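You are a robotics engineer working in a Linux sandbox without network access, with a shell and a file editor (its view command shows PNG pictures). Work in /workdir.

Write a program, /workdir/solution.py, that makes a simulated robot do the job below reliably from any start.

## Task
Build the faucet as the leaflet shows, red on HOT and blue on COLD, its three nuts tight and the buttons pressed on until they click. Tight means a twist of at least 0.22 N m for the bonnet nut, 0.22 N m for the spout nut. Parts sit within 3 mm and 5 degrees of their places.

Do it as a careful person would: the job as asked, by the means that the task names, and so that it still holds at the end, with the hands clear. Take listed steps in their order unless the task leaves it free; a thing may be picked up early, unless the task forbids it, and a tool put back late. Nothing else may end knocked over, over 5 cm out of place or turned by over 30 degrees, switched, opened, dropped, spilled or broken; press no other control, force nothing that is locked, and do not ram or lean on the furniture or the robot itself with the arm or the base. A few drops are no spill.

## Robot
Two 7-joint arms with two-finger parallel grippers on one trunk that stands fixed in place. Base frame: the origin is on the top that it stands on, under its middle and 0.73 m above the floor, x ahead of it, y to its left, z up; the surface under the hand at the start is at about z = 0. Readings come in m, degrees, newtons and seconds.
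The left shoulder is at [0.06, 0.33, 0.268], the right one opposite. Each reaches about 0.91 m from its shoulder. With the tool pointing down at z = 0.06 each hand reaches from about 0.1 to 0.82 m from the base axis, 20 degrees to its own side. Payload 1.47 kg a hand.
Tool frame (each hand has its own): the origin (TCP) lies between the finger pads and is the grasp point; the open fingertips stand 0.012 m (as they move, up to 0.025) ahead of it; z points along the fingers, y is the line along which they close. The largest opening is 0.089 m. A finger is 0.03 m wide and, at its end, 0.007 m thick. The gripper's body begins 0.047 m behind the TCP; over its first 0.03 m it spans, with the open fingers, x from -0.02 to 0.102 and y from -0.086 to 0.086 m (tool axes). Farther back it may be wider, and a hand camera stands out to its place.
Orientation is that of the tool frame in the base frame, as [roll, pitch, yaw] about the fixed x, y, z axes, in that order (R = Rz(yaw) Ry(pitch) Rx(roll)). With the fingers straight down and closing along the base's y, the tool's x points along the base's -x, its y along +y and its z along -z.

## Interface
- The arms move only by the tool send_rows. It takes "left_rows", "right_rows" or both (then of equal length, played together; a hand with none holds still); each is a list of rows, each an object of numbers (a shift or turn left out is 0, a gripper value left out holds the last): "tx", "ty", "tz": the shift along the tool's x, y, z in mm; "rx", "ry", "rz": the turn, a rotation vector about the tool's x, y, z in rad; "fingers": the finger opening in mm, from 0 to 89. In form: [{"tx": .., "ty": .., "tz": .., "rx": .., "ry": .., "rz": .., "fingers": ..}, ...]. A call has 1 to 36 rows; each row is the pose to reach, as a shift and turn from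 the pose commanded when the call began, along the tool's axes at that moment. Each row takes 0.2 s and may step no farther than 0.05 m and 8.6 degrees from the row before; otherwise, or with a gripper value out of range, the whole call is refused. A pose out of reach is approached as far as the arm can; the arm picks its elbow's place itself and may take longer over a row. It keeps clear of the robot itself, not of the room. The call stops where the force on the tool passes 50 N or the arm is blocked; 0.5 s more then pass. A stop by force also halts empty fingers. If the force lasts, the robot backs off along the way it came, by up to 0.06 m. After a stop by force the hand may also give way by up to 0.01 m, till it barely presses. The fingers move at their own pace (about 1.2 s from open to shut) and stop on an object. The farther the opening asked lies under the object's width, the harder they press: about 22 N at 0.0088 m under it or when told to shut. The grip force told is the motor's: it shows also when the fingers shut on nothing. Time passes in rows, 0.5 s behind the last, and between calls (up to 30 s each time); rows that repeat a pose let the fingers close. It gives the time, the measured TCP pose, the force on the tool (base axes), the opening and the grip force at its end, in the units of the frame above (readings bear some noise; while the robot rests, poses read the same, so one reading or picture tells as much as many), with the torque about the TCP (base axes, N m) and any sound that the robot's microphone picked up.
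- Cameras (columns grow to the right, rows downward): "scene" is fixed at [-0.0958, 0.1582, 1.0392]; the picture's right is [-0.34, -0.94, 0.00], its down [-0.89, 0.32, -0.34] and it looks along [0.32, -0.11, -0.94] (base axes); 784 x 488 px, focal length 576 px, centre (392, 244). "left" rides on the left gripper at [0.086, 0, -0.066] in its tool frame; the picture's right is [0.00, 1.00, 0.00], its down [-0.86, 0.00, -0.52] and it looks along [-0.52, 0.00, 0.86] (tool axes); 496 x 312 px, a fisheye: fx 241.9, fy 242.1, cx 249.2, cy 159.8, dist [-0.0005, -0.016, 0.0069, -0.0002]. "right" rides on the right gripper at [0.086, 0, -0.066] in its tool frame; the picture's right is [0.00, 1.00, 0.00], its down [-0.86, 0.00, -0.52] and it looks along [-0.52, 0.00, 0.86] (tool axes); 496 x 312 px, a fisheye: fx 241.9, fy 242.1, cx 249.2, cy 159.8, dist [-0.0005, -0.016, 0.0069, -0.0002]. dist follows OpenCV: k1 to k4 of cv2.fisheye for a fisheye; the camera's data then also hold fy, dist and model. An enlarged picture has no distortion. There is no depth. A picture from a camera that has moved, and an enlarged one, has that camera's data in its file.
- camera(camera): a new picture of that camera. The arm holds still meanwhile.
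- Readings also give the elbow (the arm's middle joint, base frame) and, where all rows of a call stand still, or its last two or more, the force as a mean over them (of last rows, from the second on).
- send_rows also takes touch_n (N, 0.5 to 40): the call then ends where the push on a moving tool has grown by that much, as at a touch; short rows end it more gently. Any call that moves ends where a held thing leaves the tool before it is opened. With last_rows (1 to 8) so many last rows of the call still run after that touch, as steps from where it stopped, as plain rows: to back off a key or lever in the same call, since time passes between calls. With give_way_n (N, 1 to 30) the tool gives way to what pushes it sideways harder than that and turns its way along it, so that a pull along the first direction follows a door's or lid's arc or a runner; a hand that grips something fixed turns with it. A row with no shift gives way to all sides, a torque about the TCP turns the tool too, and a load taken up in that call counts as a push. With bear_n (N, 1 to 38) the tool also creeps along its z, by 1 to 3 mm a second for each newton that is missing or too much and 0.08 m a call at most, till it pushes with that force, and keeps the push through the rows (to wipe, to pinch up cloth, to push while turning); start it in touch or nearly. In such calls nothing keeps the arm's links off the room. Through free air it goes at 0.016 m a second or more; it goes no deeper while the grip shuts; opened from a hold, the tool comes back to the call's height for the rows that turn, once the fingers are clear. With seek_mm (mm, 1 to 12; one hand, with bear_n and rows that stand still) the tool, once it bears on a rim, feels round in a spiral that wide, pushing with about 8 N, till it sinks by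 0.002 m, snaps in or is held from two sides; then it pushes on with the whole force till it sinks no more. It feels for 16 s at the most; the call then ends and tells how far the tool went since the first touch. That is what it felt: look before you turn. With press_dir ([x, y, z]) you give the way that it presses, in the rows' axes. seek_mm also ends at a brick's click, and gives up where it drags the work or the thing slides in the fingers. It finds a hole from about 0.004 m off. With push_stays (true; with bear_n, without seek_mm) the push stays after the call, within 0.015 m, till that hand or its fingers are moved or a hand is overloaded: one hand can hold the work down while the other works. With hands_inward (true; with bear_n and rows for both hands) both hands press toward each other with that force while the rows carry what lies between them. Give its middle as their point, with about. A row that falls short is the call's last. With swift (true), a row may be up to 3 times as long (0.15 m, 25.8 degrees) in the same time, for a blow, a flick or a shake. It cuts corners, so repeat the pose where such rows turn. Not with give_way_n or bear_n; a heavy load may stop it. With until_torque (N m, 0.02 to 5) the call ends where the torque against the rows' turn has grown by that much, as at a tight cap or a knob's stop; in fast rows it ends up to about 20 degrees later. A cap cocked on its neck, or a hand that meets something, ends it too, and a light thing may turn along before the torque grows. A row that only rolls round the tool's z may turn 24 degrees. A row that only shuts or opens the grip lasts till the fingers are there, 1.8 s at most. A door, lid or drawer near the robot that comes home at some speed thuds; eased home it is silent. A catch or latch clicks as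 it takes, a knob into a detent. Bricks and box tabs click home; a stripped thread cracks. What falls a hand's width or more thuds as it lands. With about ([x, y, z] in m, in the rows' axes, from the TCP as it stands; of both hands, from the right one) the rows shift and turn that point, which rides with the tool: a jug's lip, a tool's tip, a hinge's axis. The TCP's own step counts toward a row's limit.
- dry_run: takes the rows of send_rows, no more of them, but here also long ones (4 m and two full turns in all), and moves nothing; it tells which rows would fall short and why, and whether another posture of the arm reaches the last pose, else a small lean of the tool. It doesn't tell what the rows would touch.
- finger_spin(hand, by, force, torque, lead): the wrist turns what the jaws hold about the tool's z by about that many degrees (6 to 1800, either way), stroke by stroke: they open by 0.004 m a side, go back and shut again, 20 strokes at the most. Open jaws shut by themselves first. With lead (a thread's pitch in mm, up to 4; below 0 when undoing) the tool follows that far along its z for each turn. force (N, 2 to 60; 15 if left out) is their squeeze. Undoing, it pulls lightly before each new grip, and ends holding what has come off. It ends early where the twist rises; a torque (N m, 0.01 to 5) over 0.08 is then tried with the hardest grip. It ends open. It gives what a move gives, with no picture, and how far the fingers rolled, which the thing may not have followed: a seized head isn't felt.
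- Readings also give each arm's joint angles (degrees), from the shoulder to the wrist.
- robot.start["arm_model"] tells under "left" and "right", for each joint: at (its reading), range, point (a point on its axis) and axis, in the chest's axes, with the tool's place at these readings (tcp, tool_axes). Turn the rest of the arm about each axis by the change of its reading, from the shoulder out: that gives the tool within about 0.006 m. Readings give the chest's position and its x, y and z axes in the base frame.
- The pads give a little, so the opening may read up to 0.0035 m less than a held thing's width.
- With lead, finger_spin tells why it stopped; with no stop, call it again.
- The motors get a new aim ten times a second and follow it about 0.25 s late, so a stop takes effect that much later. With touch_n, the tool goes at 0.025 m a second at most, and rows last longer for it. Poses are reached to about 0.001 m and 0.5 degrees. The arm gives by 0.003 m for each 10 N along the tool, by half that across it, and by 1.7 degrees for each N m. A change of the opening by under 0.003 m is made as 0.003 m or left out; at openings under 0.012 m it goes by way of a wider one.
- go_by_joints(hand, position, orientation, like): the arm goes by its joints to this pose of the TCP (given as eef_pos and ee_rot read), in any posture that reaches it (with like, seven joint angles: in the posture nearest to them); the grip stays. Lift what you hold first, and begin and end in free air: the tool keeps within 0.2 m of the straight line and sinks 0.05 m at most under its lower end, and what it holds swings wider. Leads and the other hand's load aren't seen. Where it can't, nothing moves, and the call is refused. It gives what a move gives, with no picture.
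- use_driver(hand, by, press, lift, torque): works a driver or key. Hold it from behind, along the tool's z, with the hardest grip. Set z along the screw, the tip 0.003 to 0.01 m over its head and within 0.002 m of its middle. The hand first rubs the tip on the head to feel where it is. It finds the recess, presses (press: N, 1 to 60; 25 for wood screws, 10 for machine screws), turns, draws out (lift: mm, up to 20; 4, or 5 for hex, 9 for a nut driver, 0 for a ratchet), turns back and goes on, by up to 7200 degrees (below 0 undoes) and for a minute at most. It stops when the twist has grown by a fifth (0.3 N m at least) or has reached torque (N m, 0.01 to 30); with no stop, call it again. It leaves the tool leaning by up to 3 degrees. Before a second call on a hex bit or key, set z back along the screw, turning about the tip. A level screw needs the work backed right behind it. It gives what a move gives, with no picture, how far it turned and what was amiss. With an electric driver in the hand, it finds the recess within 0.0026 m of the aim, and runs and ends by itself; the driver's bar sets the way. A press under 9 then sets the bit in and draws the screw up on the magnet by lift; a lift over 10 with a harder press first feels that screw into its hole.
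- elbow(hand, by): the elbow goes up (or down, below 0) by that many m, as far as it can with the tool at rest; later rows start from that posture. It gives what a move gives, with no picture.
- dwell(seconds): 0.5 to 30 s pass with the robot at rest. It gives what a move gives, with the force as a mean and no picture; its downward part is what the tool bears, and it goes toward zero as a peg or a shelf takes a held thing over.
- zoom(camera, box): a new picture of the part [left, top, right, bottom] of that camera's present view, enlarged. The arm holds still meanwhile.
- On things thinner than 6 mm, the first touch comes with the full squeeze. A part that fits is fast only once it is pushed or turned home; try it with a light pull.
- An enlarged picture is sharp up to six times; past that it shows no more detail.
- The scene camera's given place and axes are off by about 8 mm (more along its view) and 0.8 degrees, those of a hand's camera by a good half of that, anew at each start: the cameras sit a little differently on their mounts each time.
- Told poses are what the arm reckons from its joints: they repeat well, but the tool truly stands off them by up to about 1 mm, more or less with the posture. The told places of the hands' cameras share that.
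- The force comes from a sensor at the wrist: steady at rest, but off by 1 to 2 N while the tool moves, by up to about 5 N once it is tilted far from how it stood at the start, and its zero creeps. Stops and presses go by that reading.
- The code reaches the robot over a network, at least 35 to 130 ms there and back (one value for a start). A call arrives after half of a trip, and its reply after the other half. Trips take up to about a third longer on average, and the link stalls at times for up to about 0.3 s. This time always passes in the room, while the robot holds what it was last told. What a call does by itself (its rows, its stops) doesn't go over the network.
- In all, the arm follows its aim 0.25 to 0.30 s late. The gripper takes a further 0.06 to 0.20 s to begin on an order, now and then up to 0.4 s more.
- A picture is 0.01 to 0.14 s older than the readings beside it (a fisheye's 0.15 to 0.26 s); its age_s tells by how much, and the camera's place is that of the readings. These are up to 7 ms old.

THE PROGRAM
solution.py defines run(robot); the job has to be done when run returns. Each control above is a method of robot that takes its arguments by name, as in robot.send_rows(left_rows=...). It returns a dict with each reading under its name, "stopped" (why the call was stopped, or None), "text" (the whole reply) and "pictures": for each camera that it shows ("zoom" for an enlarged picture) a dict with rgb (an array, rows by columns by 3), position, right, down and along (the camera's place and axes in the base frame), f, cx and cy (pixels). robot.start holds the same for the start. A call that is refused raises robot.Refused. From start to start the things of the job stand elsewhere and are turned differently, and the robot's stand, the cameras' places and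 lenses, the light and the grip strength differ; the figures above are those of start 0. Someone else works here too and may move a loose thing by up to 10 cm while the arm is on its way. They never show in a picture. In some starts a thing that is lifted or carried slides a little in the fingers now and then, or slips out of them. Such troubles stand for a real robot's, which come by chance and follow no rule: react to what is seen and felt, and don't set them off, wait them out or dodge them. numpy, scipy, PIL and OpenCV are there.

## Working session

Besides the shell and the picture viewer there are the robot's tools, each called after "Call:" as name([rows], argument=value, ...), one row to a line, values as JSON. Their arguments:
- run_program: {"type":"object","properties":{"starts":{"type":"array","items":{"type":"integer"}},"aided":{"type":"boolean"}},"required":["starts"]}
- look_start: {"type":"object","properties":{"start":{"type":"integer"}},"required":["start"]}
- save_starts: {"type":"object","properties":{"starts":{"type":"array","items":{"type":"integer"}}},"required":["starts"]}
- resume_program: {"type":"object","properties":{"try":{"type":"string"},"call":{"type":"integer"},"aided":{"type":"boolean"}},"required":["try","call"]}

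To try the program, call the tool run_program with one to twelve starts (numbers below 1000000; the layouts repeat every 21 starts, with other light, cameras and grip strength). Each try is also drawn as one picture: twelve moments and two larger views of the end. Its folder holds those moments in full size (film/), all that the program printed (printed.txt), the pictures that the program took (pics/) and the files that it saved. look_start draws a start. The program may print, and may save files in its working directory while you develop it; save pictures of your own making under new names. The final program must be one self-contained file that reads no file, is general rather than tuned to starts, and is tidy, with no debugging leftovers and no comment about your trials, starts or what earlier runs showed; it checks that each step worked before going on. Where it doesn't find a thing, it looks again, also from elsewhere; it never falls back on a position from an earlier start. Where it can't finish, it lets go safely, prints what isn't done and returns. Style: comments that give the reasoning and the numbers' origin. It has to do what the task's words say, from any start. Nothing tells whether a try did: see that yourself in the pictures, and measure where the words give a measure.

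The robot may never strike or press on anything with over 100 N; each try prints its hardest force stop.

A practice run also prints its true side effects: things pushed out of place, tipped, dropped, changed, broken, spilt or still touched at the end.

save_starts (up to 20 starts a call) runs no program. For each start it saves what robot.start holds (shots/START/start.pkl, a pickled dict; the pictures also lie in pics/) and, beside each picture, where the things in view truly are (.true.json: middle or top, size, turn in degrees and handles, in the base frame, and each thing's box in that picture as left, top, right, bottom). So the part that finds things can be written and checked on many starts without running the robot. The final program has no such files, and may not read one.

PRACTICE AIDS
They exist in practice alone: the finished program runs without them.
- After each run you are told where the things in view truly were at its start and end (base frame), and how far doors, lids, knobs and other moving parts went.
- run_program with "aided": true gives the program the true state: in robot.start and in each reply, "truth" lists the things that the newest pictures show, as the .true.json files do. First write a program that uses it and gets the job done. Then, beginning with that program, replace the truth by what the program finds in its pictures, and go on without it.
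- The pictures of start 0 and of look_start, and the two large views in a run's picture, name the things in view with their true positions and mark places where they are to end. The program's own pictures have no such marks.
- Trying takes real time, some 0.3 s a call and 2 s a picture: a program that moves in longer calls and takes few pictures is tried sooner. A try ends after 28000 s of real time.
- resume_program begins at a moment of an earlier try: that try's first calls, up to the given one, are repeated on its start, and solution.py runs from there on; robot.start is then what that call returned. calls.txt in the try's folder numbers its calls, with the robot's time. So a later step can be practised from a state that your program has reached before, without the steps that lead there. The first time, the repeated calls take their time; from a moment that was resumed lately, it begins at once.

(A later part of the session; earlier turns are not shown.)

```bash
cd /workdir && wc -l src/*.py && ls tools && ls
```

```text
    70 src/00_head.py
   391 src/10_vision.py
   182 src/20_kit.py
   121 src/30_room.py
   119 src/35_holds.py
   257 src/40_arm.py
   285 src/45_bench.py
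    69 src/50_move.py
   198 src/55_look.py
   276 src/60_handle.py
   224 src/70_job.py
    11 src/90_run.py
    86 src/dev.py
    30 src/dev_drop.py
     3 src/dev_run.py
    23 src/dev_survey.py
    22 src/dev_x.py
  2367 total
an1.py
an2.py
an3.py
an4.py
an5.py
an6.py
build.sh
devlib.py
fk.py
geo.py
last.sh
mont.py
off.py
ortho_scene.py
s.sh
sec.sh
strip_log.py
sub.py
t1.py
t10.py
t11.py
t12.py
t13.py
t14.py
t15.py
t16.py
t17.py
t18.py
t19.py
t2.py
t20.py
t21.py
t3.py
t30.py
t31.py
t32.py
t33.py
t34.py
t35.py
t36.py
t37.py
t38.py
t4.py
t40.py
t41.py
t42.py
t43.py
t44.py
t45.py
t46.py
t47.py
t48.py
t49.py
t5.py
t50.py
t51.py
t6.py
t7.py
t8.py
t9.py
truth.py
why.py
log.txt
old
pics
runs
shots
solution.py
src
start0
tools
v
```

```bash
cd /workdir && cat src/00_head.py src/10_vision.py
```

```text
"""Builds the two-handle faucet in the order of its leaflet.

Lengths are in mm and angles in degrees, unless a name or comment says otherwise.
"""
from collections import namedtuple
from copy import copy
from functools import lru_cache
from itertools import compress, islice, product

import cv2
import numpy as np
from scipy import ndimage
from scipy.linalg import block_diag
from scipy.optimize import least_squares
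from scipy.spatial.transform import Rotation

UP = np.array([0.0, 0.0, 1.0])


class Trouble(Exception):
    """A step did not work out; the text says what was seen or felt."""


def unit(v):
    return v / np.linalg.norm(v, axis=-1, keepdims=True)


def wrap(angle, period=360.0):
    return (angle + period / 2) % period - period / 2


def heading(angle):
    a = np.radians(angle)
    return np.stack([np.cos(a), np.sin(a), 0 * a], -1)


def bearing(v):
    return np.degrees(np.arctan2(v[..., 1], v[..., 0]))


def flat(v):
    """Horizontal length of a vector."""
    return np.hypot(v[..., 0], v[..., 1])


def at_height(point, z):
    return np.array([point[0], point[1], z], float)


def turn(rotvec):
    return cv2.Rodrigues(np.array(rotvec, float))[0]


def yawed(angle):
    return turn(np.radians(angle) * UP)


def angle_between(a, b):
    return np.degrees(np.arccos(np.clip(a @ b, -1, 1)))


def sight_lines(points, eye, steps):
    """For each point, the points that many mm nearer to the eye."""
    return points[:, None] + steps[:, None] * unit(eye - points)[:, None]


def frame_around(axis):
    """Columns: two directions across the axis, then the axis."""
    first = unit(np.cross([0.0, 1.0, 0.0] if abs(axis[1]) < 0.9 else [1.0, 0.0, 0.0], axis))
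    return np.column_stack([first, np.cross(axis, first), axis])


# ---------------------------------------------------------------- pictures and outline fits

WOOD = np.array([160.0, 125.0, 83.0])  # the table's usual colour, by which each camera is balanced


class View:
    """An enlarged (distortion-free) picture, corrected for its camera's mount and colour cast."""

    def __init__(self, picture, mount, gains):
        u, _, vt = np.linalg.svd([picture["right"], picture["down"], picture["along"]])
        self.told = u @ vt, 1000 * np.array(picture["position"])
        self.rgb = picture["rgb"]
        self.f = picture["f"]
        self.centre = np.array([picture["cx"], picture["cy"]]) - 0.5  # as an array index
        self.fields = {}
        self.correct(mount, gains)

    def correct(self, mount, gains):
        self.axes, self.eye = mounted(self.told, mount)
        self.gains = gains

    def project(self, points):
        q = (points - self.eye) @ self.axes.T
        return q[..., :2] / np.maximum(q[..., 2:], 1.0) * self.f + self.centre

    def ray(self, pixel):
        return unit(np.append((pixel - self.centre) / self.f, 1.0) @ self.axes)

    def px_per_mm(self, point):
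        return self.f / max((point - self.eye) @ self.axes[2], 1.0)

    def inside(self, pixels, border=2):
        size = np.array(self.rgb.shape[1::-1])
        return np.all((pixels >= border) & (pixels < size - 1 - border), axis=-1)

    def trace(self, points, tangents):
        """Pixels of outline points, and the outline's normal at each."""
        pixels = self.project(points)
        along = unit(self.project(points + 0.1 * tangents) - pixels + 1e-12)
        return pixels, np.stack([along[..., 1], -along[..., 0]], -1)

    def colours(self, points):
        pixels = self.project(points)
        return sample(self.rgb, pixels)[self.inside(pixels)] if len(points) else np.zeros((0, 3))

    def share(self, colour, points):
        """The share of the points that show this colour. The limits lie about halfway from the
        wood's colour to each paint's."""
        raw = self.colours(points)
        r, g, b = (raw * self.gains).T
        glare = raw[:, 0] > 240  # red saturates first, so that brass turns pale yellow
        grey = (g > 0.72 * r) & (g < 1.15 * r) & (b > np.where(r < 85, 0.6, 0.67) * r) & (b < 1.15 * g)
        match = {"red": (g < 0.6 * r) & (b > 0.45 * g) & (b < 1.3 * g), "blue": (b > r) & (g > 0.75 * r) & (b > g),
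                 "black": grey & (r < 85), "white": grey & (r > 100), "chrome": grey,
                 "brass": (b < np.where(glare, 0.85, 0.57) * g) & (g > 0.66 * r) & (g < 1.15 * r)}[colour]
        return match.sum() / max(len(points), 1)

    def fine_edges(self):
        if "fine" not in self.fields:
            gx, gy = gradients(self.rgb, 1.1)
            self.fields["fine"] = gx, gy, edge_field(gx, gy, 0.015)
        return self.fields["fine"]

    def coarse_edges(self, point, cell):
        """The edge field in cells of about that many mm at the point, and its scale."""
        scale = min(1.0, 2.0 ** (round(-2 * np.log2(cell * self.px_per_mm(point))) / 2))
        if scale not in self.fields:
            small = cv2.resize(self.rgb, None, fx=scale, fy=scale, interpolation=cv2.INTER_AREA)
            self.fields[scale] = edge_field(*gradients(small, 0.8), 0.04)
        return self.fields[scale], scale

    def busy(self, point, radius, cell):
        """Whether there are clear edges near the point, which bare wood does not have."""
        field, scale = self.coarse_edges(point, cell)
        half = int(radius * self.px_per_mm(point) * scale)
        left, top = np.maximum(self.project(point) * scale - half, 0).astype(int)
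        return np.sum(flat(field[top:top + 2 * half, left:left + 2 * half]) > 0.6) > 25

    def news(self, before):
        """The pixels that show something that an earlier view from about the same place did not."""
        size = self.rgb.shape[1::-1]
        corners = np.float32([[0, 0], [1, 0], [1, 1], [0, 1]]) * size
        rays = np.array([self.ray(corner) for corner in corners])
        on_table = self.eye - rays * self.eye[2] / rays[:, 2:]
        warp = cv2.getPerspectiveTransform(np.float32(before.project(on_table)), np.float32(corners))
        old = cv2.warpPerspective(before.rgb, warp, size, borderMode=cv2.BORDER_REPLICATE)
        new, old = (cv2.GaussianBlur(np.log(np.float32(rgb) + 20), (0, 0), 1.0) for rgb in (self.rgb, old))
        # The arms' shadows differ, but they are wide and soft, and dim all colours alike.
        shade = cv2.medianBlur(np.uint8(np.clip(128 + 100 * (new - old).mean(2), 0, 255)), 81)
        new -= (shade[..., None] - 128.0) / 100
        near = np.ones((7, 7))  # the two views may be 3 px apart
        differs = np.maximum(new - cv2.dilate(old, near), cv2.erode(old, near) - new).max(2) > 0.15
        # Where a thing was taken away, the picture differs too, but has no clear edges.
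        edges = flat(edge_field(*gradients(self.rgb, 1.0), 0.08)) > 0.3
        return np.uint8(differs) & cv2.dilate(np.uint8(edges), near)


def mounted(told, mount):
    """Camera axes and place; mount is a shift and a rotation vector in the camera's axes."""
    axes, eye = told
    return turn(mount[3:]).T @ axes, eye + mount[:3] @ axes


def sample(image, pixels):
    grid = np.float32(pixels).reshape(-1, pixels.shape[-2], 2)
    values = cv2.remap(image, grid, None, cv2.INTER_LINEAR, borderMode=cv2.BORDER_REPLICATE)
    return values.reshape(pixels.shape[:-1] + image.shape[2:])


def gradients(rgb, blur):
    """Gradients of log colour, so that an edge counts alike in shade and in glare."""
    image = cv2.GaussianBlur(np.log(np.float32(rgb) + 20), (0, 0), blur)
    return cv2.Sobel(image, -1, 1, 0) / 8, cv2.Sobel(image, -1, 0, 1) / 8


def edge_field(gx, gy, floor):
    """Cosine and sine of twice the edge direction, fading out below the floor's contrast.

    Summed along an outline this gives near 1 for true edges and near 0 for clutter, whichever
    side is brighter. That matters for chrome, whose look changes with every viewpoint."""
    xx, yy, xy = (gx * gx).sum(-1), (gy * gy).sum(-1), (gx * gy).sum(-1)
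    return np.stack([xx - yy, 2 * xy], -1) / (xx + yy + floor ** 2)[..., None]


def doubled(normals):
    x, y = normals[..., 0], normals[..., 1]
    return np.stack([x * x - y * y, 2 * x * y], -1)


def votes(normals):
    """What each point of an outline counts, 1 on average. No direction counts for much over a third,
    so that a few long lines in the background do not pass for a part."""
    sectors = np.int32(bearing(normals) // 30) % 6
    weights = 1 / np.maximum(np.bincount(sectors)[sectors], len(normals) / 3)
    return weights / weights.mean()


class Shape:
    """A turned piece: its half section as (radius, height over the foot), and the corners of
    that section that show as sharp rims."""

    GRID = 10  # cells per mm of the section's raster
    SIGHT = np.r_[np.arange(0.5, 4, 0.3), np.arange(4, 70, 1.0)]  # steps along a line of sight

    def __init__(self, section, rims=()):
        section = np.array(section, float)
        self.radius, self.height = section.max(0)
        self.bottom = section[:, 1].min()
        cells = np.int32((section - [0, self.bottom]) * self.GRID)
        self.solid = np.zeros(cells.max(0)[::-1] + 1, np.uint8)
        cv2.fillPoly(self.solid, [cells], 1)
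        self.rims, self.tangents = np.zeros((2, 0, 3))
        for radius, z in section[list(rims)]:
            angles = np.linspace(0, 360, int(np.clip(5 * radius, 32, 80)), endpoint=False)
            self.rims = np.vstack([self.rims, radius * heading(angles) + z * UP])
            self.tangents = np.vstack([self.tangents, heading(angles + 90)])
        stretches = list(zip(section, np.roll(section, -1, 0)))
        # The section runs over the top outward, so a falling upright stretch is an outer wall.
        self.walls = [(a[0], b[1], a[1]) for a, b in stretches if a[0] == b[0] and a[1] - b[1] > 3.5]
        around = heading(np.arange(0, 360, 20.0))
        self.skin = np.vstack([radius * around + z * UP for a, b in stretches
                               if np.hypot(*(b - a)) > 2.5 for radius, z in [(a + b) / 2] if radius])

    def silhouettes(self, eye):
        """Points along the outer walls where the line of sight grazes them."""
        lines = [np.zeros((0, 3))]
        for radius, low, high in self.walls:
            if flat(eye) > 1.5 * radius:
                heights = np.linspace(low + 1, high - 1, int(np.clip((high - low) * 0.8, 3, 50)))
                for side in (-1, 1):
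                    angle = bearing(eye) + side * np.degrees(np.arccos(radius / flat(eye)))
                    lines.append((radius + 0.01) * heading(angle) + heights[:, None] * UP)
        return np.vstack(lines)

    def shows(self, points, eye):
        """Which points the piece itself does not hide from the eye."""
        sight = sight_lines(points, eye, self.SIGHT)
        cells = [(sight[..., 2] - self.bottom) * self.GRID, flat(sight) * self.GRID + 1.5]
        return ~ndimage.map_coordinates(self.solid, cells, order=0).any(1)


class Model:
    """A rigid thing: turned pieces, each as (shape, foot, axis), and straight edges (from, to).
    If it has an underside, those edges show from below instead."""

    def __init__(self, *pieces, edges=(), underside=()):
        def sampled(lines):
            return [(points, 0 * points + unit(b - a)) for a, b in np.array(lines, float).reshape(-1, 2, 3)
                    for points in [np.linspace(a, b, int(np.linalg.norm(b - a) / 2.5))]]

        self.pieces = [(shape, np.array(foot, float), frame_around(unit(np.array(axis, float))))
                       for shape, foot, axis in pieces]
        self.edges, self.underside = sampled(edges), sampled(underside or edges)

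    @classmethod
    def turned(cls, section, rims):
        return cls((Shape(section, rims), (0, 0, 0), UP))

    def hub(self):
        """Its first piece, which is round about its axis."""
        return Model((self.pieces[0][0], (0, 0, 0), UP))

    def limbs(self):
        """All but its first piece."""
        limbs = copy(self)
        limbs.pieces = self.pieces[1:]
        return limbs

    def in_sight(self, foot, frame, eye):
        for shape, place, axes in self.pieces:
            place, axes = foot + frame @ place, frame @ axes
            yield shape, place, axes, (eye - place) @ axes

    def outline(self, foot, frame, eye):
        """Points and tangents of the edges that show from the eye."""
        edges = self.edges if (eye - foot) @ frame[:, 2] > 0 else self.underside
        lines = [(foot + points @ frame.T, tangents @ frame.T) for points, tangents in edges]
        for shape, place, axes, own_eye in self.in_sight(foot, frame, eye):
            walls = shape.silhouettes(own_eye)
            points, tangents = np.vstack([shape.rims, walls]), np.vstack([shape.tangents, 0 * walls + UP])
            seen = shape.shows(points, own_eye)
            lines.append((place + points[seen] @ axes.T, tangents[seen] @ axes.T))
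        return [np.vstack(column) for column in zip(*lines)]

    def surface(self, foot, frame, eye):
        """Points on the faces that show from the eye."""
        return np.vstack([place + shape.skin[shape.shows(shape.skin, own_eye)] @ axes.T
                          for shape, place, axes, own_eye in self.in_sight(foot, frame, eye)])


# foot is a model's origin, and the columns of frame are its axes. A score near 1 means that the
# picture has an edge all along the outline; chance gives less than 0.3.
Fit = namedtuple("Fit", "score foot frame")
LEVEL = np.eye(3)
ON_ITS_PLANE, ANYWHERE = np.diag([20.0, 20.0, 0.3]), np.diag([20.0, 20.0, 20.0])


def by_score(fit):
    return fit.score


def best_shift(view, points, tangents, reach, cell):
    """The shift in pixels, up to reach mm, that lays an outline best on the edges, and its score."""
    middle = points.mean(0)
    field, scale = view.coarse_edges(middle, cell)
    pixels, normals = view.trace(points, tangents)
    span = int(min(reach * view.px_per_mm(middle) * scale, 300)) + 1
    near = view.inside(pixels, -span / scale)
    if not near.any():
        return np.zeros(2), 0.0
    cells = np.round((pixels[near] + 0.5) * scale - 0.5).astype(int)
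    corner, size = cells.min(0), np.ptp(cells, axis=0) + 1
    kernel = np.zeros((size[1], size[0], 2), np.float32)
    np.add.at(kernel, tuple((cells - corner).T[::-1]), (votes(normals)[:, None] * doubled(normals))[near])
    patch = cv2.warpAffine(field, np.column_stack([np.eye(2), span - corner]), (size + 2 * span).tolist())
    _, total, _, place = cv2.minMaxLoc(cv2.matchTemplate(patch, kernel, cv2.TM_CCORR))
    return (np.array(place) - span) / scale, total / len(points)


def shift_onto(view, points, tangents, reach, cell, slack=ON_ITS_PLANE, start=0.0):
    """best_shift as a move in space: of all moves that look the same, the one the slack favours."""
    middle = points.mean(0)
    shift, score = best_shift(view, points, tangents, reach, cell)
    ray, stiffness = view.ray(view.project(middle) + shift), np.linalg.inv(slack)
    along, offset = ray @ stiffness, (view.eye - middle + start) @ stiffness
    return view.eye - middle - ray * (offset @ along) / (along @ along), score


def nearest_edges(gx, gy, pixels, normals, window):
    """Offsets along the normals to the strongest nearby edges, and whether there are any."""
    offsets = np.arange(-window, window + 0.1, 0.5)
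    line = pixels[:, None] + offsets[:, None] * normals[:, None]
    nx, ny = normals[:, None, :1], normals[:, None, 1:]
    strength = np.linalg.norm(sample(gx, line) * nx + sample(gy, line) * ny, axis=-1)
    peak = np.zeros(strength.shape, bool)
    peak[:, 1:-1] = (strength[:, 1:-1] > strength[:, :-2]) & (strength[:, 1:-1] >= strength[:, 2:])
    merit = peak * np.minimum(strength, 0.05) * np.exp(-(offsets / window) ** 2)
    best = np.clip(merit.argmax(1), 1, len(offsets) - 2)
    before, top, after = (strength[np.arange(len(best)), best + k] for k in (-1, 0, 1))
    vertex = 0.25 * (before - after) / np.minimum(before - 2 * top + after, -1e-9)
    return offsets[best] + np.clip(vertex, -0.25, 0.25), merit.max(1) > 0.008


def fit_outline(views, model, foot, frame=LEVEL, reach=8.0, slack=ON_ITS_PLANE, turns=(), hidden=None):
    """Fits a model to one or two views, starting within reach of the given foot.

    The rows of slack are how far the foot may be off in three directions; turns are the axes about
    which the thing may be turned; hidden tells which points something else covers from an eye."""
    def visible(view):
        points, tangents = model.outline(foot, frame, view.eye)
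        keep = view.inside(view.project(points), -10) & ~(hidden(points, view.eye) if hidden else np.False_)
        return points[keep], tangents[keep], len(points)

    expected, freedom = foot, slack
    for view in views:
        start = foot
        for span in (reach, min(reach, 2.0)):
            points, tangents, _ = visible(view)
            if len(points) < 10:
                return Fit(0.0, foot, frame)
            foot = foot + shift_onto(view, points, tangents, span, 0.4, freedom, foot - start)[0]
        # One view leaves the distance open, and the next one settles it.
        freedom = frame_around(unit(points.mean(0) - view.eye)).T * [[0.5], [0.5], [20]]
    # Edge errors hang together along a rim, so each point counts as good to only 1.5 px.
    prior = 1.5 * block_diag(np.linalg.inv(slack).T, np.eye(len(turns)) / 20)
    for window in (2.5, 1.8, 1.2) * (reach > 5 and len(turns) > 1) + (0.7, 0.55, 0.4, 0.3, 0.25):
        middle, terms, scores = points.mean(0), [], []
        for view in views:
            points, tangents, whole = visible(view)
            if len(points) < 10:
                return Fit(0.0, foot, frame)
            pixels, normals = view.trace(points, tangents)
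            width = np.clip(round(window * view.px_per_mm(middle)), 2, 20)
            gx, gy, field = view.fine_edges()
            offsets, found = nearest_edges(gx, gy, pixels, normals, width)
            motions = list(np.eye(3)) + [np.radians(np.cross(axis, points - middle)) for axis in turns]
            slopes = [((view.project(points + 0.1 * m) - pixels) * normals).sum(1) * 10 for m in motions]
            terms.append([np.column_stack(slopes), offsets, found & view.inside(pixels), 0 * offsets + 0.35 * width])
            agreement = (sample(field, pixels) * doubled(normals)).sum(1) @ (votes(normals) * view.inside(pixels))
            # A few points at the picture's border can match by chance, so they count as half the outline.
            scores.append(agreement / max(len(points), whole / 2))
        jacobian, offsets, found, spread = map(np.concatenate, zip(*terms))
        pull = prior.T @ prior @ np.r_[expected - foot, np.zeros(len(turns))]
        step = np.zeros(len(prior))
        for _ in range(4):
            weight = found / (1 + ((offsets - jacobian @ step) / spread) ** 2)
            step = np.linalg.solve(jacobian.T * weight @ jacobian + prior.T @ prior,
                                   jacobian.T @ (weight * offsets) + pull)
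        tip = turn(np.radians(step[3:] @ np.reshape(turns, (-1, 3))))
        foot, frame = middle + tip @ (foot - middle) + step[:3], tip @ frame
    return Fit(float(np.mean(scores)), foot, frame)


def try_stances(view, model, stances, spot, reach, cell):
    """A model's best match around a spot in each stance: a frame, and the foot's place over the spot."""
    return [Fit(score, spot + offset + move, frame) for frame, offset in stances
            for move, score in [shift_onto(view, *model.outline(spot + offset, frame, view.eye), reach, cell)]]


def scan(views, model, stances, spots, reach, cell=0.8):
    """The best match of any stance, for each spot and view."""
    matches = []
    frame, offset = stances[0]
    middles = spots + np.median(model.outline(offset, frame, 1000 * UP)[0][:, 2]) * UP
    for view in views:
        near = view.inside(view.project(middles), -reach * view.px_per_mm(middles[0]) / 2)
        matches += [(max(try_stances(view, model, stances, spot, reach, cell), key=by_score), view)
                    for spot, middle in zip(spots[near], middles[near]) if view.busy(middle, reach + 10, cell)]
    return matches


def distinct(matches, apart, count):
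    """The best matches that lie apart from one another."""
    kept = []
    for match in sorted(matches, key=lambda match: -match[0].score):
        if len(kept) < count and all(flat(match[0].foot - other[0].foot) > apart for other in kept):
            kept.append(match)
    return kept


def support(views, model, fit, reach, cell=0.8, hidden=None):
    """A fit's score over all the views, each of which may show but a part of the thing."""
    shares, total = 0.0, 0.0
    for view in views:
        points, tangents = model.outline(fit.foot, fit.frame, view.eye)
        inside = view.inside(view.project(points))
        seen = inside & ~hidden(points, view.eye) if hidden else inside
        if seen.sum() > 25:
            shares += inside.mean()
            total += seen.mean() * best_shift(view, points[seen], tangents[seen], reach, cell)[1]
    return total / max(shares, 1.0)


def climb(rate, fit, pivot, axes, step):
    """Turns a fit about a point and about axes of its own for as long as that rates better."""
    fit = fit._replace(score=rate(fit))
    point = fit.foot + fit.frame @ pivot
    while step > 2:
        frames = [fit.frame @ turn(np.radians(angle) * axis) for axis in axes for angle in (-step, step)]
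        best = max((Fit(rate(Fit(0, foot, frame)), foot, frame) for frame in frames for foot in [point - frame @ pivot]),
                   key=by_score)
        fit, step = (best, step) if best.score > fit.score + 0.003 else (fit, step / 2)
    return fit


def grid(xs, ys, spacing):
    """Spots on the table that cover those ranges."""
    x, y = np.meshgrid(*[np.arange(low, high + spacing / 2, spacing) for low, high in (xs, ys)])
    return np.column_stack([x.ravel(), y.ravel(), 0 * x.ravel()])
```

```bash
cd /workdir && cat src/20_kit.py src/30_room.py
```

```text
# ---------------------------------------------------------------- the kit

# All sections were measured by fitting circles to enlarged pictures from several sides. The posts'
# heights count from their tops.
SIDE_POST = Shape([(10.25, -20), (10.25, -1.45), (11.55, 0), (13.75, 0), (15, -1.4), (15, -20)], (1, 2, 3, 4))
CENTRE_POST = Shape([(6.72, -20), (6.72, -1.65), (8.2, 0), (12.5, 0), (14.05, -1.8), (14.05, -20)], (1, 2, 3, 4))
POST_SPACING = 102.0
POST_TOP = {1: 109.2, 0: 125.0, -1: 109.2}  # left, centre and right
POST = {side: Model((SIDE_POST if side else CENTRE_POST, (0, 0, 0), UP)) for side in POST_TOP}
BODY = Model(*[(SIDE_POST if side else CENTRE_POST, (0, side * POST_SPACING, top - POST_TOP[0]), UP)
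               for side, top in POST_TOP.items()])


def rectangle(x, y, z, corner=0):
    """Its four sides, each stopping short of a rounded corner."""
    return [((corner - x, side * y, z), (x - corner, side * y, z)) for side in (-1, 1)] \
        + [((side * x, corner - y, z), (side * x, y - corner, z)) for side in (-1, 1)]


PLATE_HOLE, PLATE_END_HOLE = (Shape([(r + 1.2, 10.2), (r, 11.4), (r, 13.2), (r + 0.8, 14), (26, 14), (25, 10.2)], range(4))
                              for r in (14.6, 15.5))
PLATE = Model((PLATE_HOLE, (0, 0, 0), UP), *[(PLATE_END_HOLE, (x, 0, 0), UP) for x in (-POST_SPACING, POST_SPACING)],
              edges=rectangle(129, 27, 13, 13), underside=rectangle(128.5, 26.5, 0.5, 13) + rectangle(121, 18.8, 0))

SPOUT_HUB = Shape([(15.9, 0), (14.5, 1.4), (14.5, 30.2), (15.2, 31), (18.6, 31), (19.4, 29.8), (19.4, 0)], range(7))
SPOUT_ROOT, SPOUT_RISE = 6.3, 0.437  # its tube points at a spot that far up the hub's axis, and has this slope
NOZZLE = Shape([(0, 14), (11.5, 14), (11.5, 0), (0, 0)], (1, 2))
# The tube is 9 in radius, but mirrors the table from 6.5 outward, where its clearest edges are.
SPOUT = Model((SPOUT_HUB, (0, 0, 0), UP), (NOZZLE, (174.5, 0, 42), UP),
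              *[(Shape([(0, 160), (r, 160), (r, 28), (0, 28)]), (0, 0, SPOUT_ROOT), (1, 0, SPOUT_RISE)) for r in (6.5, 9)])

HANDLE_HUB = Shape([(6.2, 0), (4.6, 1.5), (4.6, 15.4), (4.9, 16), (9.3, 16), (10.5, 14.4), (10.5, 1), (9.8, 0)],
                   (0, 1, 3, 4, 5, 7))
HANDLE_ARM = Shape([(0, 28), (3.3, 28), (4.8, 26.5), (4.8, 22.5), (3.6, 20), (3.6, 12), (0, 12)], (1,))
HANDLE = Model((HANDLE_HUB, (0, 0, 0), UP), *[(HANDLE_ARM, (0, 0, 9), heading(a)) for a in (0.0, 90.0, 180.0, 270.0)])

DIVERTER = Model.turned([(0, 34), (5.2, 34), (6.2, 32.9), (6.2, 27.3), (6.2, 26.1), (6.2, 7.2), (6.2, 6), (6.2, 1.6),
                         (4.6, 0), (0, 0)], range(1, 9))
SEAL = Model.turned([(4.9, 0), (4.4, 0.7), (4.4, 13.3), (4.9, 14), (8.4, 14), (9.5, 12.6), (9.5, 1.4), (8.4, 0)],
                    (0, 3, 4, 5, 6, 7))
RING = Model.turned([(15.3, 0), (14.3, 1), (14.3, 7), (15.3, 8), (19.35, 8), (20, 7.3), (20, 0.7), (19.35, 0)], range(8))
CARTRIDGE = Model.turned([(0, 64), (3.2, 64), (4.3, 62.5), (4.3, 31), (6.6, 31), (7.5, 30), (7.5, 25.5), (12.3, 25.5),
                          (13, 24.7), (13, 22), (9.7, 22), (9.7, 1.6), (8.1, 0), (0, 0)], (1, 4, 5, 7, 8, 9, 11, 12))
BONNET_NUT = Model.turned([(16.5, 0), (15.2, 1.3), (15.2, 13), (8.1, 13), (8.1, 17), (18.4, 17), (19, 16), (19, 0)],
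                          (0, 1, 3, 4, 6, 7))
SHROUD = Model.turned([(21.8, 0), (20.3, 1.5), (20.3, 46), (5.2, 46), (5.2, 50), (14, 48.6), (22.3, 45.8), (24, 43),
                       (24, 0)], (0, 1, 4, 6, 8))
SPOUT_NUT = Model.turned([(15.7, 0), (14.3, 1.4), (14.3, 16), (0, 16), (0, 22), (10, 21.5), (16.9, 20.3), (18.3, 18.4),
                          (18.3, 0)], (0, 1, 6, 7, 8))
BUTTON = Model.turned([(5.8, 0), (4.6, 1.2), (4.6, 8), (0, 8), (0, 12), (7, 12), (8.5, 9.8), (8.5, 0)], (0, 1, 5, 6, 7))

# The leaflet stands behind the faucet and leans back by 28 degrees.
LEAFLET_WIDTH, LEAFLET_TOP = 430.0, 270.0
LEAFLET_RISE = np.array([np.tan(np.radians(28)), 0.0, 1.0])  # per mm of height


def leaflet_model(ends, sides, height):
    """The leaflet's foot line between two values of y, and its rising edges at those of sides."""
    return Model(edges=[[(0, y, 0) for y in ends]] + [[(0, y, 0), (0, y, 0) + height * LEAFLET_RISE] for y in sides])


# hull: upright cylinders (x, z, radius, height) that contain the part
# period: the turn after which it looks the same, or 0 if it is round
# tips: how far over its foot the fingertips stay, clear of what it goes into
# share: how much of its length a hand covers that passes it on to the other hand
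# widths: between the jaws, at its top and at its foot
# entry, stop, seat: the foot's height where it meets what it goes on, where the hand can lower it
#     no further, and where it ends up; all found by touch
Kind = namedtuple("Kind", "model colour hull period tips share widths entry stop seat")
KINDS = {
    "plate": Kind(PLATE, "chrome", [(x, 0, 28, 14) for x in np.linspace(-104, 104, 9)], 180,
                  5, 6, (54, 54), 125, 63, 63),
    "diverter": Kind(DIVERTER, "white", [(0, 0, 6.5, 34)], 0, 22, 14, (12.4, 12.4), 125, 103, 99),
    "seal": Kind(SEAL, "black", [(0, 0, 9.5, 14)], 0, 7, 6, (19, 19), 109.2, 102.2, 73),
    "ring": Kind(RING, "white", [(0, 0, 20, 8)], 0, 1.5, 6.5, (40, 40), 133, 77, 77),
    "cartridge": Kind(CARTRIDGE, None, [(0, 0, 9.7, 22), (0, 22, 13, 4), (0, 26, 4, 38)], 0,
                      38, 19, (8.5, 19.4), 109.2, 87, 87),
    "bonnet nut": Kind(BONNET_NUT, "brass", [(0, 0, 19.5, 17)], 0, 3, 13, (38.5, 38.5), 151, 108, 101.3),
    "spout": Kind(SPOUT, "chrome", [(0, 0, 19.5, 31), (174.5, 42, 12, 41)]
                  + [(x, SPOUT_RISE * x - 4, 10, 21) for x in range(28, 160, 12)], 360, 29, 0, (18, 18), 133, 85, 85),
    "shroud": Kind(SHROUD, "chrome", [(0, 0, 24, 50)], 0, 20, 26, (48, 48), 151, 77, 77),
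    "spout nut": Kind(SPOUT_NUT, "chrome", [(0, 0, 19, 22)], 0, 8, 14, (37.5, 37.5), 133, 124, 117),
    "handle": Kind(HANDLE, "chrome", [(0, 0, 28, 16)], 90, 2.5, 13, (42, 42), 151, 127, 127),
    "button": Kind(BUTTON, None, [(0, 0, 8.5, 12)], 0, 3, 5, (17, 17), 151, 143.5, 143.5),
}
TOP, FOOT = 0, 1  # the ends of a part
# How a part may be tipped about its x and y: on the bare table, and when it leans on something. The
# spout sinks onto its nozzle or lies on its side, and a cartridge lies on its foot and its flange.
RESTING = {"plate": [(0, 0), (180, 0)], "handle": [(0, 0), (180, 0)], "spout": [(0, 14), (96, 4), (-96, 4)],
           "cartridge": [(0, 0), (81, 0)], None: [(0, 0), (90, 0), (180, 0)]}
PROPPED = {"plate": [], "handle": [(20, 0), (14, 14), (160, 0), (113, 113)],
           "spout": [(0, 0), (0, 7), (45, 15), (-45, 15), (150, -20), (-150, -20)],
           "cartridge": [(tilt, 0) for tilt in (15, 32, 48, 65, 95, 110, 125)],
           None: [(tilt, 0) for tilt in range(15, 180, 15) if tilt != 90]}


class Part:
    def __init__(self, kind_name, post="centre"):
        self.kind_name, self.kind, self.post = kind_name, KINDS[kind_name], post
        self.name = kind_name if post == "centre" else post + " " + kind_name
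        self.colour = self.kind.colour or {"hot": "red", "cold": "blue"}[post]
        self.reversible = kind_name in ("seal", "ring")  # their two ends are alike
        self.radius = max(radius for _, _, radius, _ in self.kind.hull)
        self.height = max(z + height for x, z, _, height in self.kind.hull if abs(x) < 1)
        around = heading(np.arange(0, 360, 30.0))
        self.hull = np.vstack([[x, 0, z + rise] + radius * around  # points in its own axes
                               for x, z, radius, height in self.kind.hull for rise in (0, height)])
        self.centre = (self.hull.min(0) + self.hull.max(0)) / 2
        self.extent = np.linalg.norm(self.hull - self.centre, axis=1).max()
        self.cell = np.clip(self.extent / 45, 0.7, 1.5)  # of the edge field in which it is searched for
        # In two close views a part scores 0.6 or more unless it is partly hidden, and clutter under 0.5.
        # Both figures are lower for the spout with its long outline.
        self.sure = 0.4 if kind_name == "spout" else 0.55
        self.foot = None  # the middle of its underside; None while it is held or missing
        self.frame = LEVEL
        self.last_place = None
        self.failed_yaws = []  # of the grasps that did not get it
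        self.found_at = []
        self.on_post = self.done = False

    def lose(self, near):
        self.foot, self.last_place, self.on_post = None, near, False

    @property
    def axis(self):
        return self.frame[:, 2]

    @property
    def middle(self):
        return self.foot + self.frame @ self.centre

    @property
    def yaw(self):
        return bearing(self.frame[:, 0])

    @property
    def top(self):
        return max(top for _, _, top, *_ in self.prisms())

    def outline(self):
        return self.foot + self.hull @ self.frame.T

    def stance(self, frame):
        """The frame, and the foot's place when the part rests like that with its middle over a spot."""
        return frame, at_height(-frame @ self.centre, -(self.hull @ frame[2]).min())

    def rests(self, frame):
        """Whether it stays like that on the bare table."""
        up = frame[2] if self.kind.period else np.array([0, flat(frame[2]), frame[2, 2]])
        return any(angle_between(up, turn(np.radians([*tip, 0]))[2]) < 6 for tip in RESTING.get(self.kind_name, RESTING[None]))

    def stances(self, propped):
        """The ways in which it may lie after a fall, so finely that its outline is within 2.5 mm of one."""
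        stances = []
        for tips in (RESTING, PROPPED)[:1 + propped]:
            for tip in tips.get(self.kind_name, tips[None]):
                tipped = turn(np.radians([*tip, 0]))
                sweep = self.extent * (1 if self.kind.period else flat(tipped[:, 2]))
                period = 360 if flat(tipped[:, 2]) > 0.1 else self.kind.period
                yaws = np.linspace(0, period, int(np.radians(period) * sweep / 5) + 1, endpoint=False)
                stances += [self.stance(yawed(yaw) @ tipped) for yaw in yaws if tip[0] <= 90 or not self.reversible]
        return stances

    def prisms(self):
        prisms = []
        for x, z, radius, height in self.kind.hull:
            middle = self.foot + self.frame @ [x, 0, z + height / 2]
            half = height / 2 * abs(self.axis[2]) + radius * flat(self.axis)
            prisms.append(prism(middle, middle[2] + half, radius, bearing(self.axis), height * flat(self.axis),
                                bottom=middle[2] - half))
        return prisms


def parts_in_order():
    """The leaflet's steps 2 to 8; the body of step 1 already stands on its stand."""
    def pair(kind_name):
        return [Part(kind_name, "hot"), Part(kind_name, "cold")]

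    return [Part("plate"), Part("diverter"), *pair("seal"), *pair("cartridge"), Part("ring"), *pair("bonnet nut"),
            Part("spout"), *pair("shroud"), Part("spout nut"), *pair("handle"), *pair("button")]


# ---------------------------------------------------------------- the hand and the room around it

DOWNWARD = np.diag([1.0, -1.0, -1.0])


class Pose(namedtuple("Pose", "tcp yaw lean roll", defaults=(0.0, 0.0))):
    """A tool pose, counted from straight down: yaw is the bearing of the camera's side, lean
    raises that side and roll tips the line of the jaws."""

    @classmethod
    def of(cls, tcp, axes):
        _, _, z, w = Rotation.from_matrix(DOWNWARD @ axes).as_quat()
        yaw = wrap(-2 * np.degrees(np.arctan2(z, w)))
        roll, lean, _ = Rotation.from_matrix(DOWNWARD @ yawed(-yaw) @ axes).as_rotvec(degrees=True)
        return cls(tcp, yaw, lean, roll)

    @property
    def axes(self):
        return yawed(self.yaw) @ DOWNWARD @ turn(np.radians([self.roll, self.lean, 0]))

    def moved(self, shift):
        return self._replace(tcp=self.tcp + shift)

    def at_height(self, z):
        return self._replace(tcp=at_height(self.tcp, z))

    def back(self, distance):
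        return self.moved(-distance * self.axes[:, 2])

    def hand(self, gap):
        return self.tcp + hand_points(gap) @ self.axes.T


CAMERA_PLACE = np.array([86.0, 0.0, -66.0])
CAMERA_AXES = np.array([[0, 1, 0], [-0.8567, 0, -0.5158], [-0.5158, 0, 0.8567]])


def fingertip(gap):
    """How far the tips stand ahead of the TCP: they swing on 55 mm links, from 12 mm when open."""
    return np.sqrt(55.0 ** 2 - (gap / 2 - 8.9) ** 2) - 30.0


def box_points(xs, ys, zs, spacing):
    """Points on the twelve edges of a box."""
    ticks = [np.linspace(a, b, int(abs(b - a) / spacing) + 2) for a, b in (xs, ys, zs)]
    grid = np.stack(np.meshgrid(*ticks), -1).reshape(-1, 3)
    ends = sum(np.isclose(grid[:, k], t[0]) * 1 + np.isclose(grid[:, k], t[-1]) for k, t in enumerate(ticks))
    return grid[ends >= 2]


def hand_boxes(gap):
    """The gripper as boxes (ranges of x, y and z in tool axes), measured in side views of it."""
    tip, half = fingertip(gap), gap / 2
    finger = np.array([[(-width, width), (half + inner, min(half + outer, 87)), (tip - far, tip - near)]
                       for width, inner, outer, near, far in ((15, 0, 7, 0, 10), (15, 0, 13, 11, 40), (14, 0, 20, 42, 47),
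                                                              (14, 0, 28, 52, 58), (8, 33, 52, 59, 85))])
    palm, drive, camera = [(-27, 27), (-50, 50), (-100, -45)], [(-57, -35), (-20, 20), (-125, -80)], \
        [(72, 107), (-18, 18), (-105, -60)]
    return np.vstack([finger, finger * [[1], [-1], [1]], [palm, drive, camera]])


@lru_cache(maxsize=200)
def hand_points(gap):
    """The outline of the gripper and of the wrist behind it, in tool axes."""
    wrist = [radius * heading(np.arange(0, 360, 20.0)) - depth * UP
             for radius, depth in ((42, 150), (52, 170), (48, 220), (48, 290))]
    return np.vstack([box_points(*box, 9 if box[2].max() > -45 else 18) for box in hand_boxes(gap)] + wrist)


def hand_distances(points, gap):
    """How far points in tool axes lie from the gripper; below zero they are inside it."""
    boxes = hand_boxes(gap)
    beyond = abs(points[..., None, :] - boxes.mean(2)) - np.ptp(boxes, axis=2) / 2
    return (np.linalg.norm(np.maximum(beyond, 0), axis=-1) + np.minimum(beyond.max(-1), 0)).min(-1)


def prism(centre, top, radius=0.0, yaw=0.0, length=0.0, width=0.0, bottom=-np.inf):
    """An upright obstacle: a box in plan, rounded off by the radius."""
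    return [centre[0], centre[1], top, bottom, radius, *heading(yaw)[:2], length / 2, width / 2]


def plan_distances(points, prisms):
    x, y, _, _, radius, cos, sin, along, across = np.reshape(prisms, (-1, 9)).T
    dx, dy = points[..., :1] - x, points[..., 1:2] - y
    u, v = abs(dx * cos + dy * sin) - along, abs(dy * cos - dx * sin) - across
    return np.hypot(np.maximum(u, 0), np.maximum(v, 0)) + np.minimum(np.maximum(u, v), 0) - radius


def tops(prisms):
    return np.reshape(prisms, (-1, 9))[:, 2]


def bottoms(prisms):
    return np.reshape(prisms, (-1, 9))[:, 3]


def distances(points, prisms):
    """Each point's distance from the nearest prism; below zero it is inside one."""
    z = points[..., 2:]
    return np.maximum(plan_distances(points, prisms), np.maximum(z - tops(prisms), bottoms(prisms) - z)).min(-1, initial=1000)


def clearance(points, prisms):
    return distances(points, prisms).min()


def roofed(points, prisms):
    """Whether anything is in the way above the points."""
    return np.any((plan_distances(points, prisms) < 2) & (points[..., 2:] < bottoms(prisms)))


def nearby(point, prisms, reach):
    return list(compress(prisms, plan_distances(point, prisms) < reach))


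def rise_needed(points, prisms, margin):
    """How far the points must go up to pass over the prisms."""
    over = plan_distances(points, prisms) < margin
    return np.where(over, tops(prisms) + margin - points[..., 2:], -np.inf).max()
```

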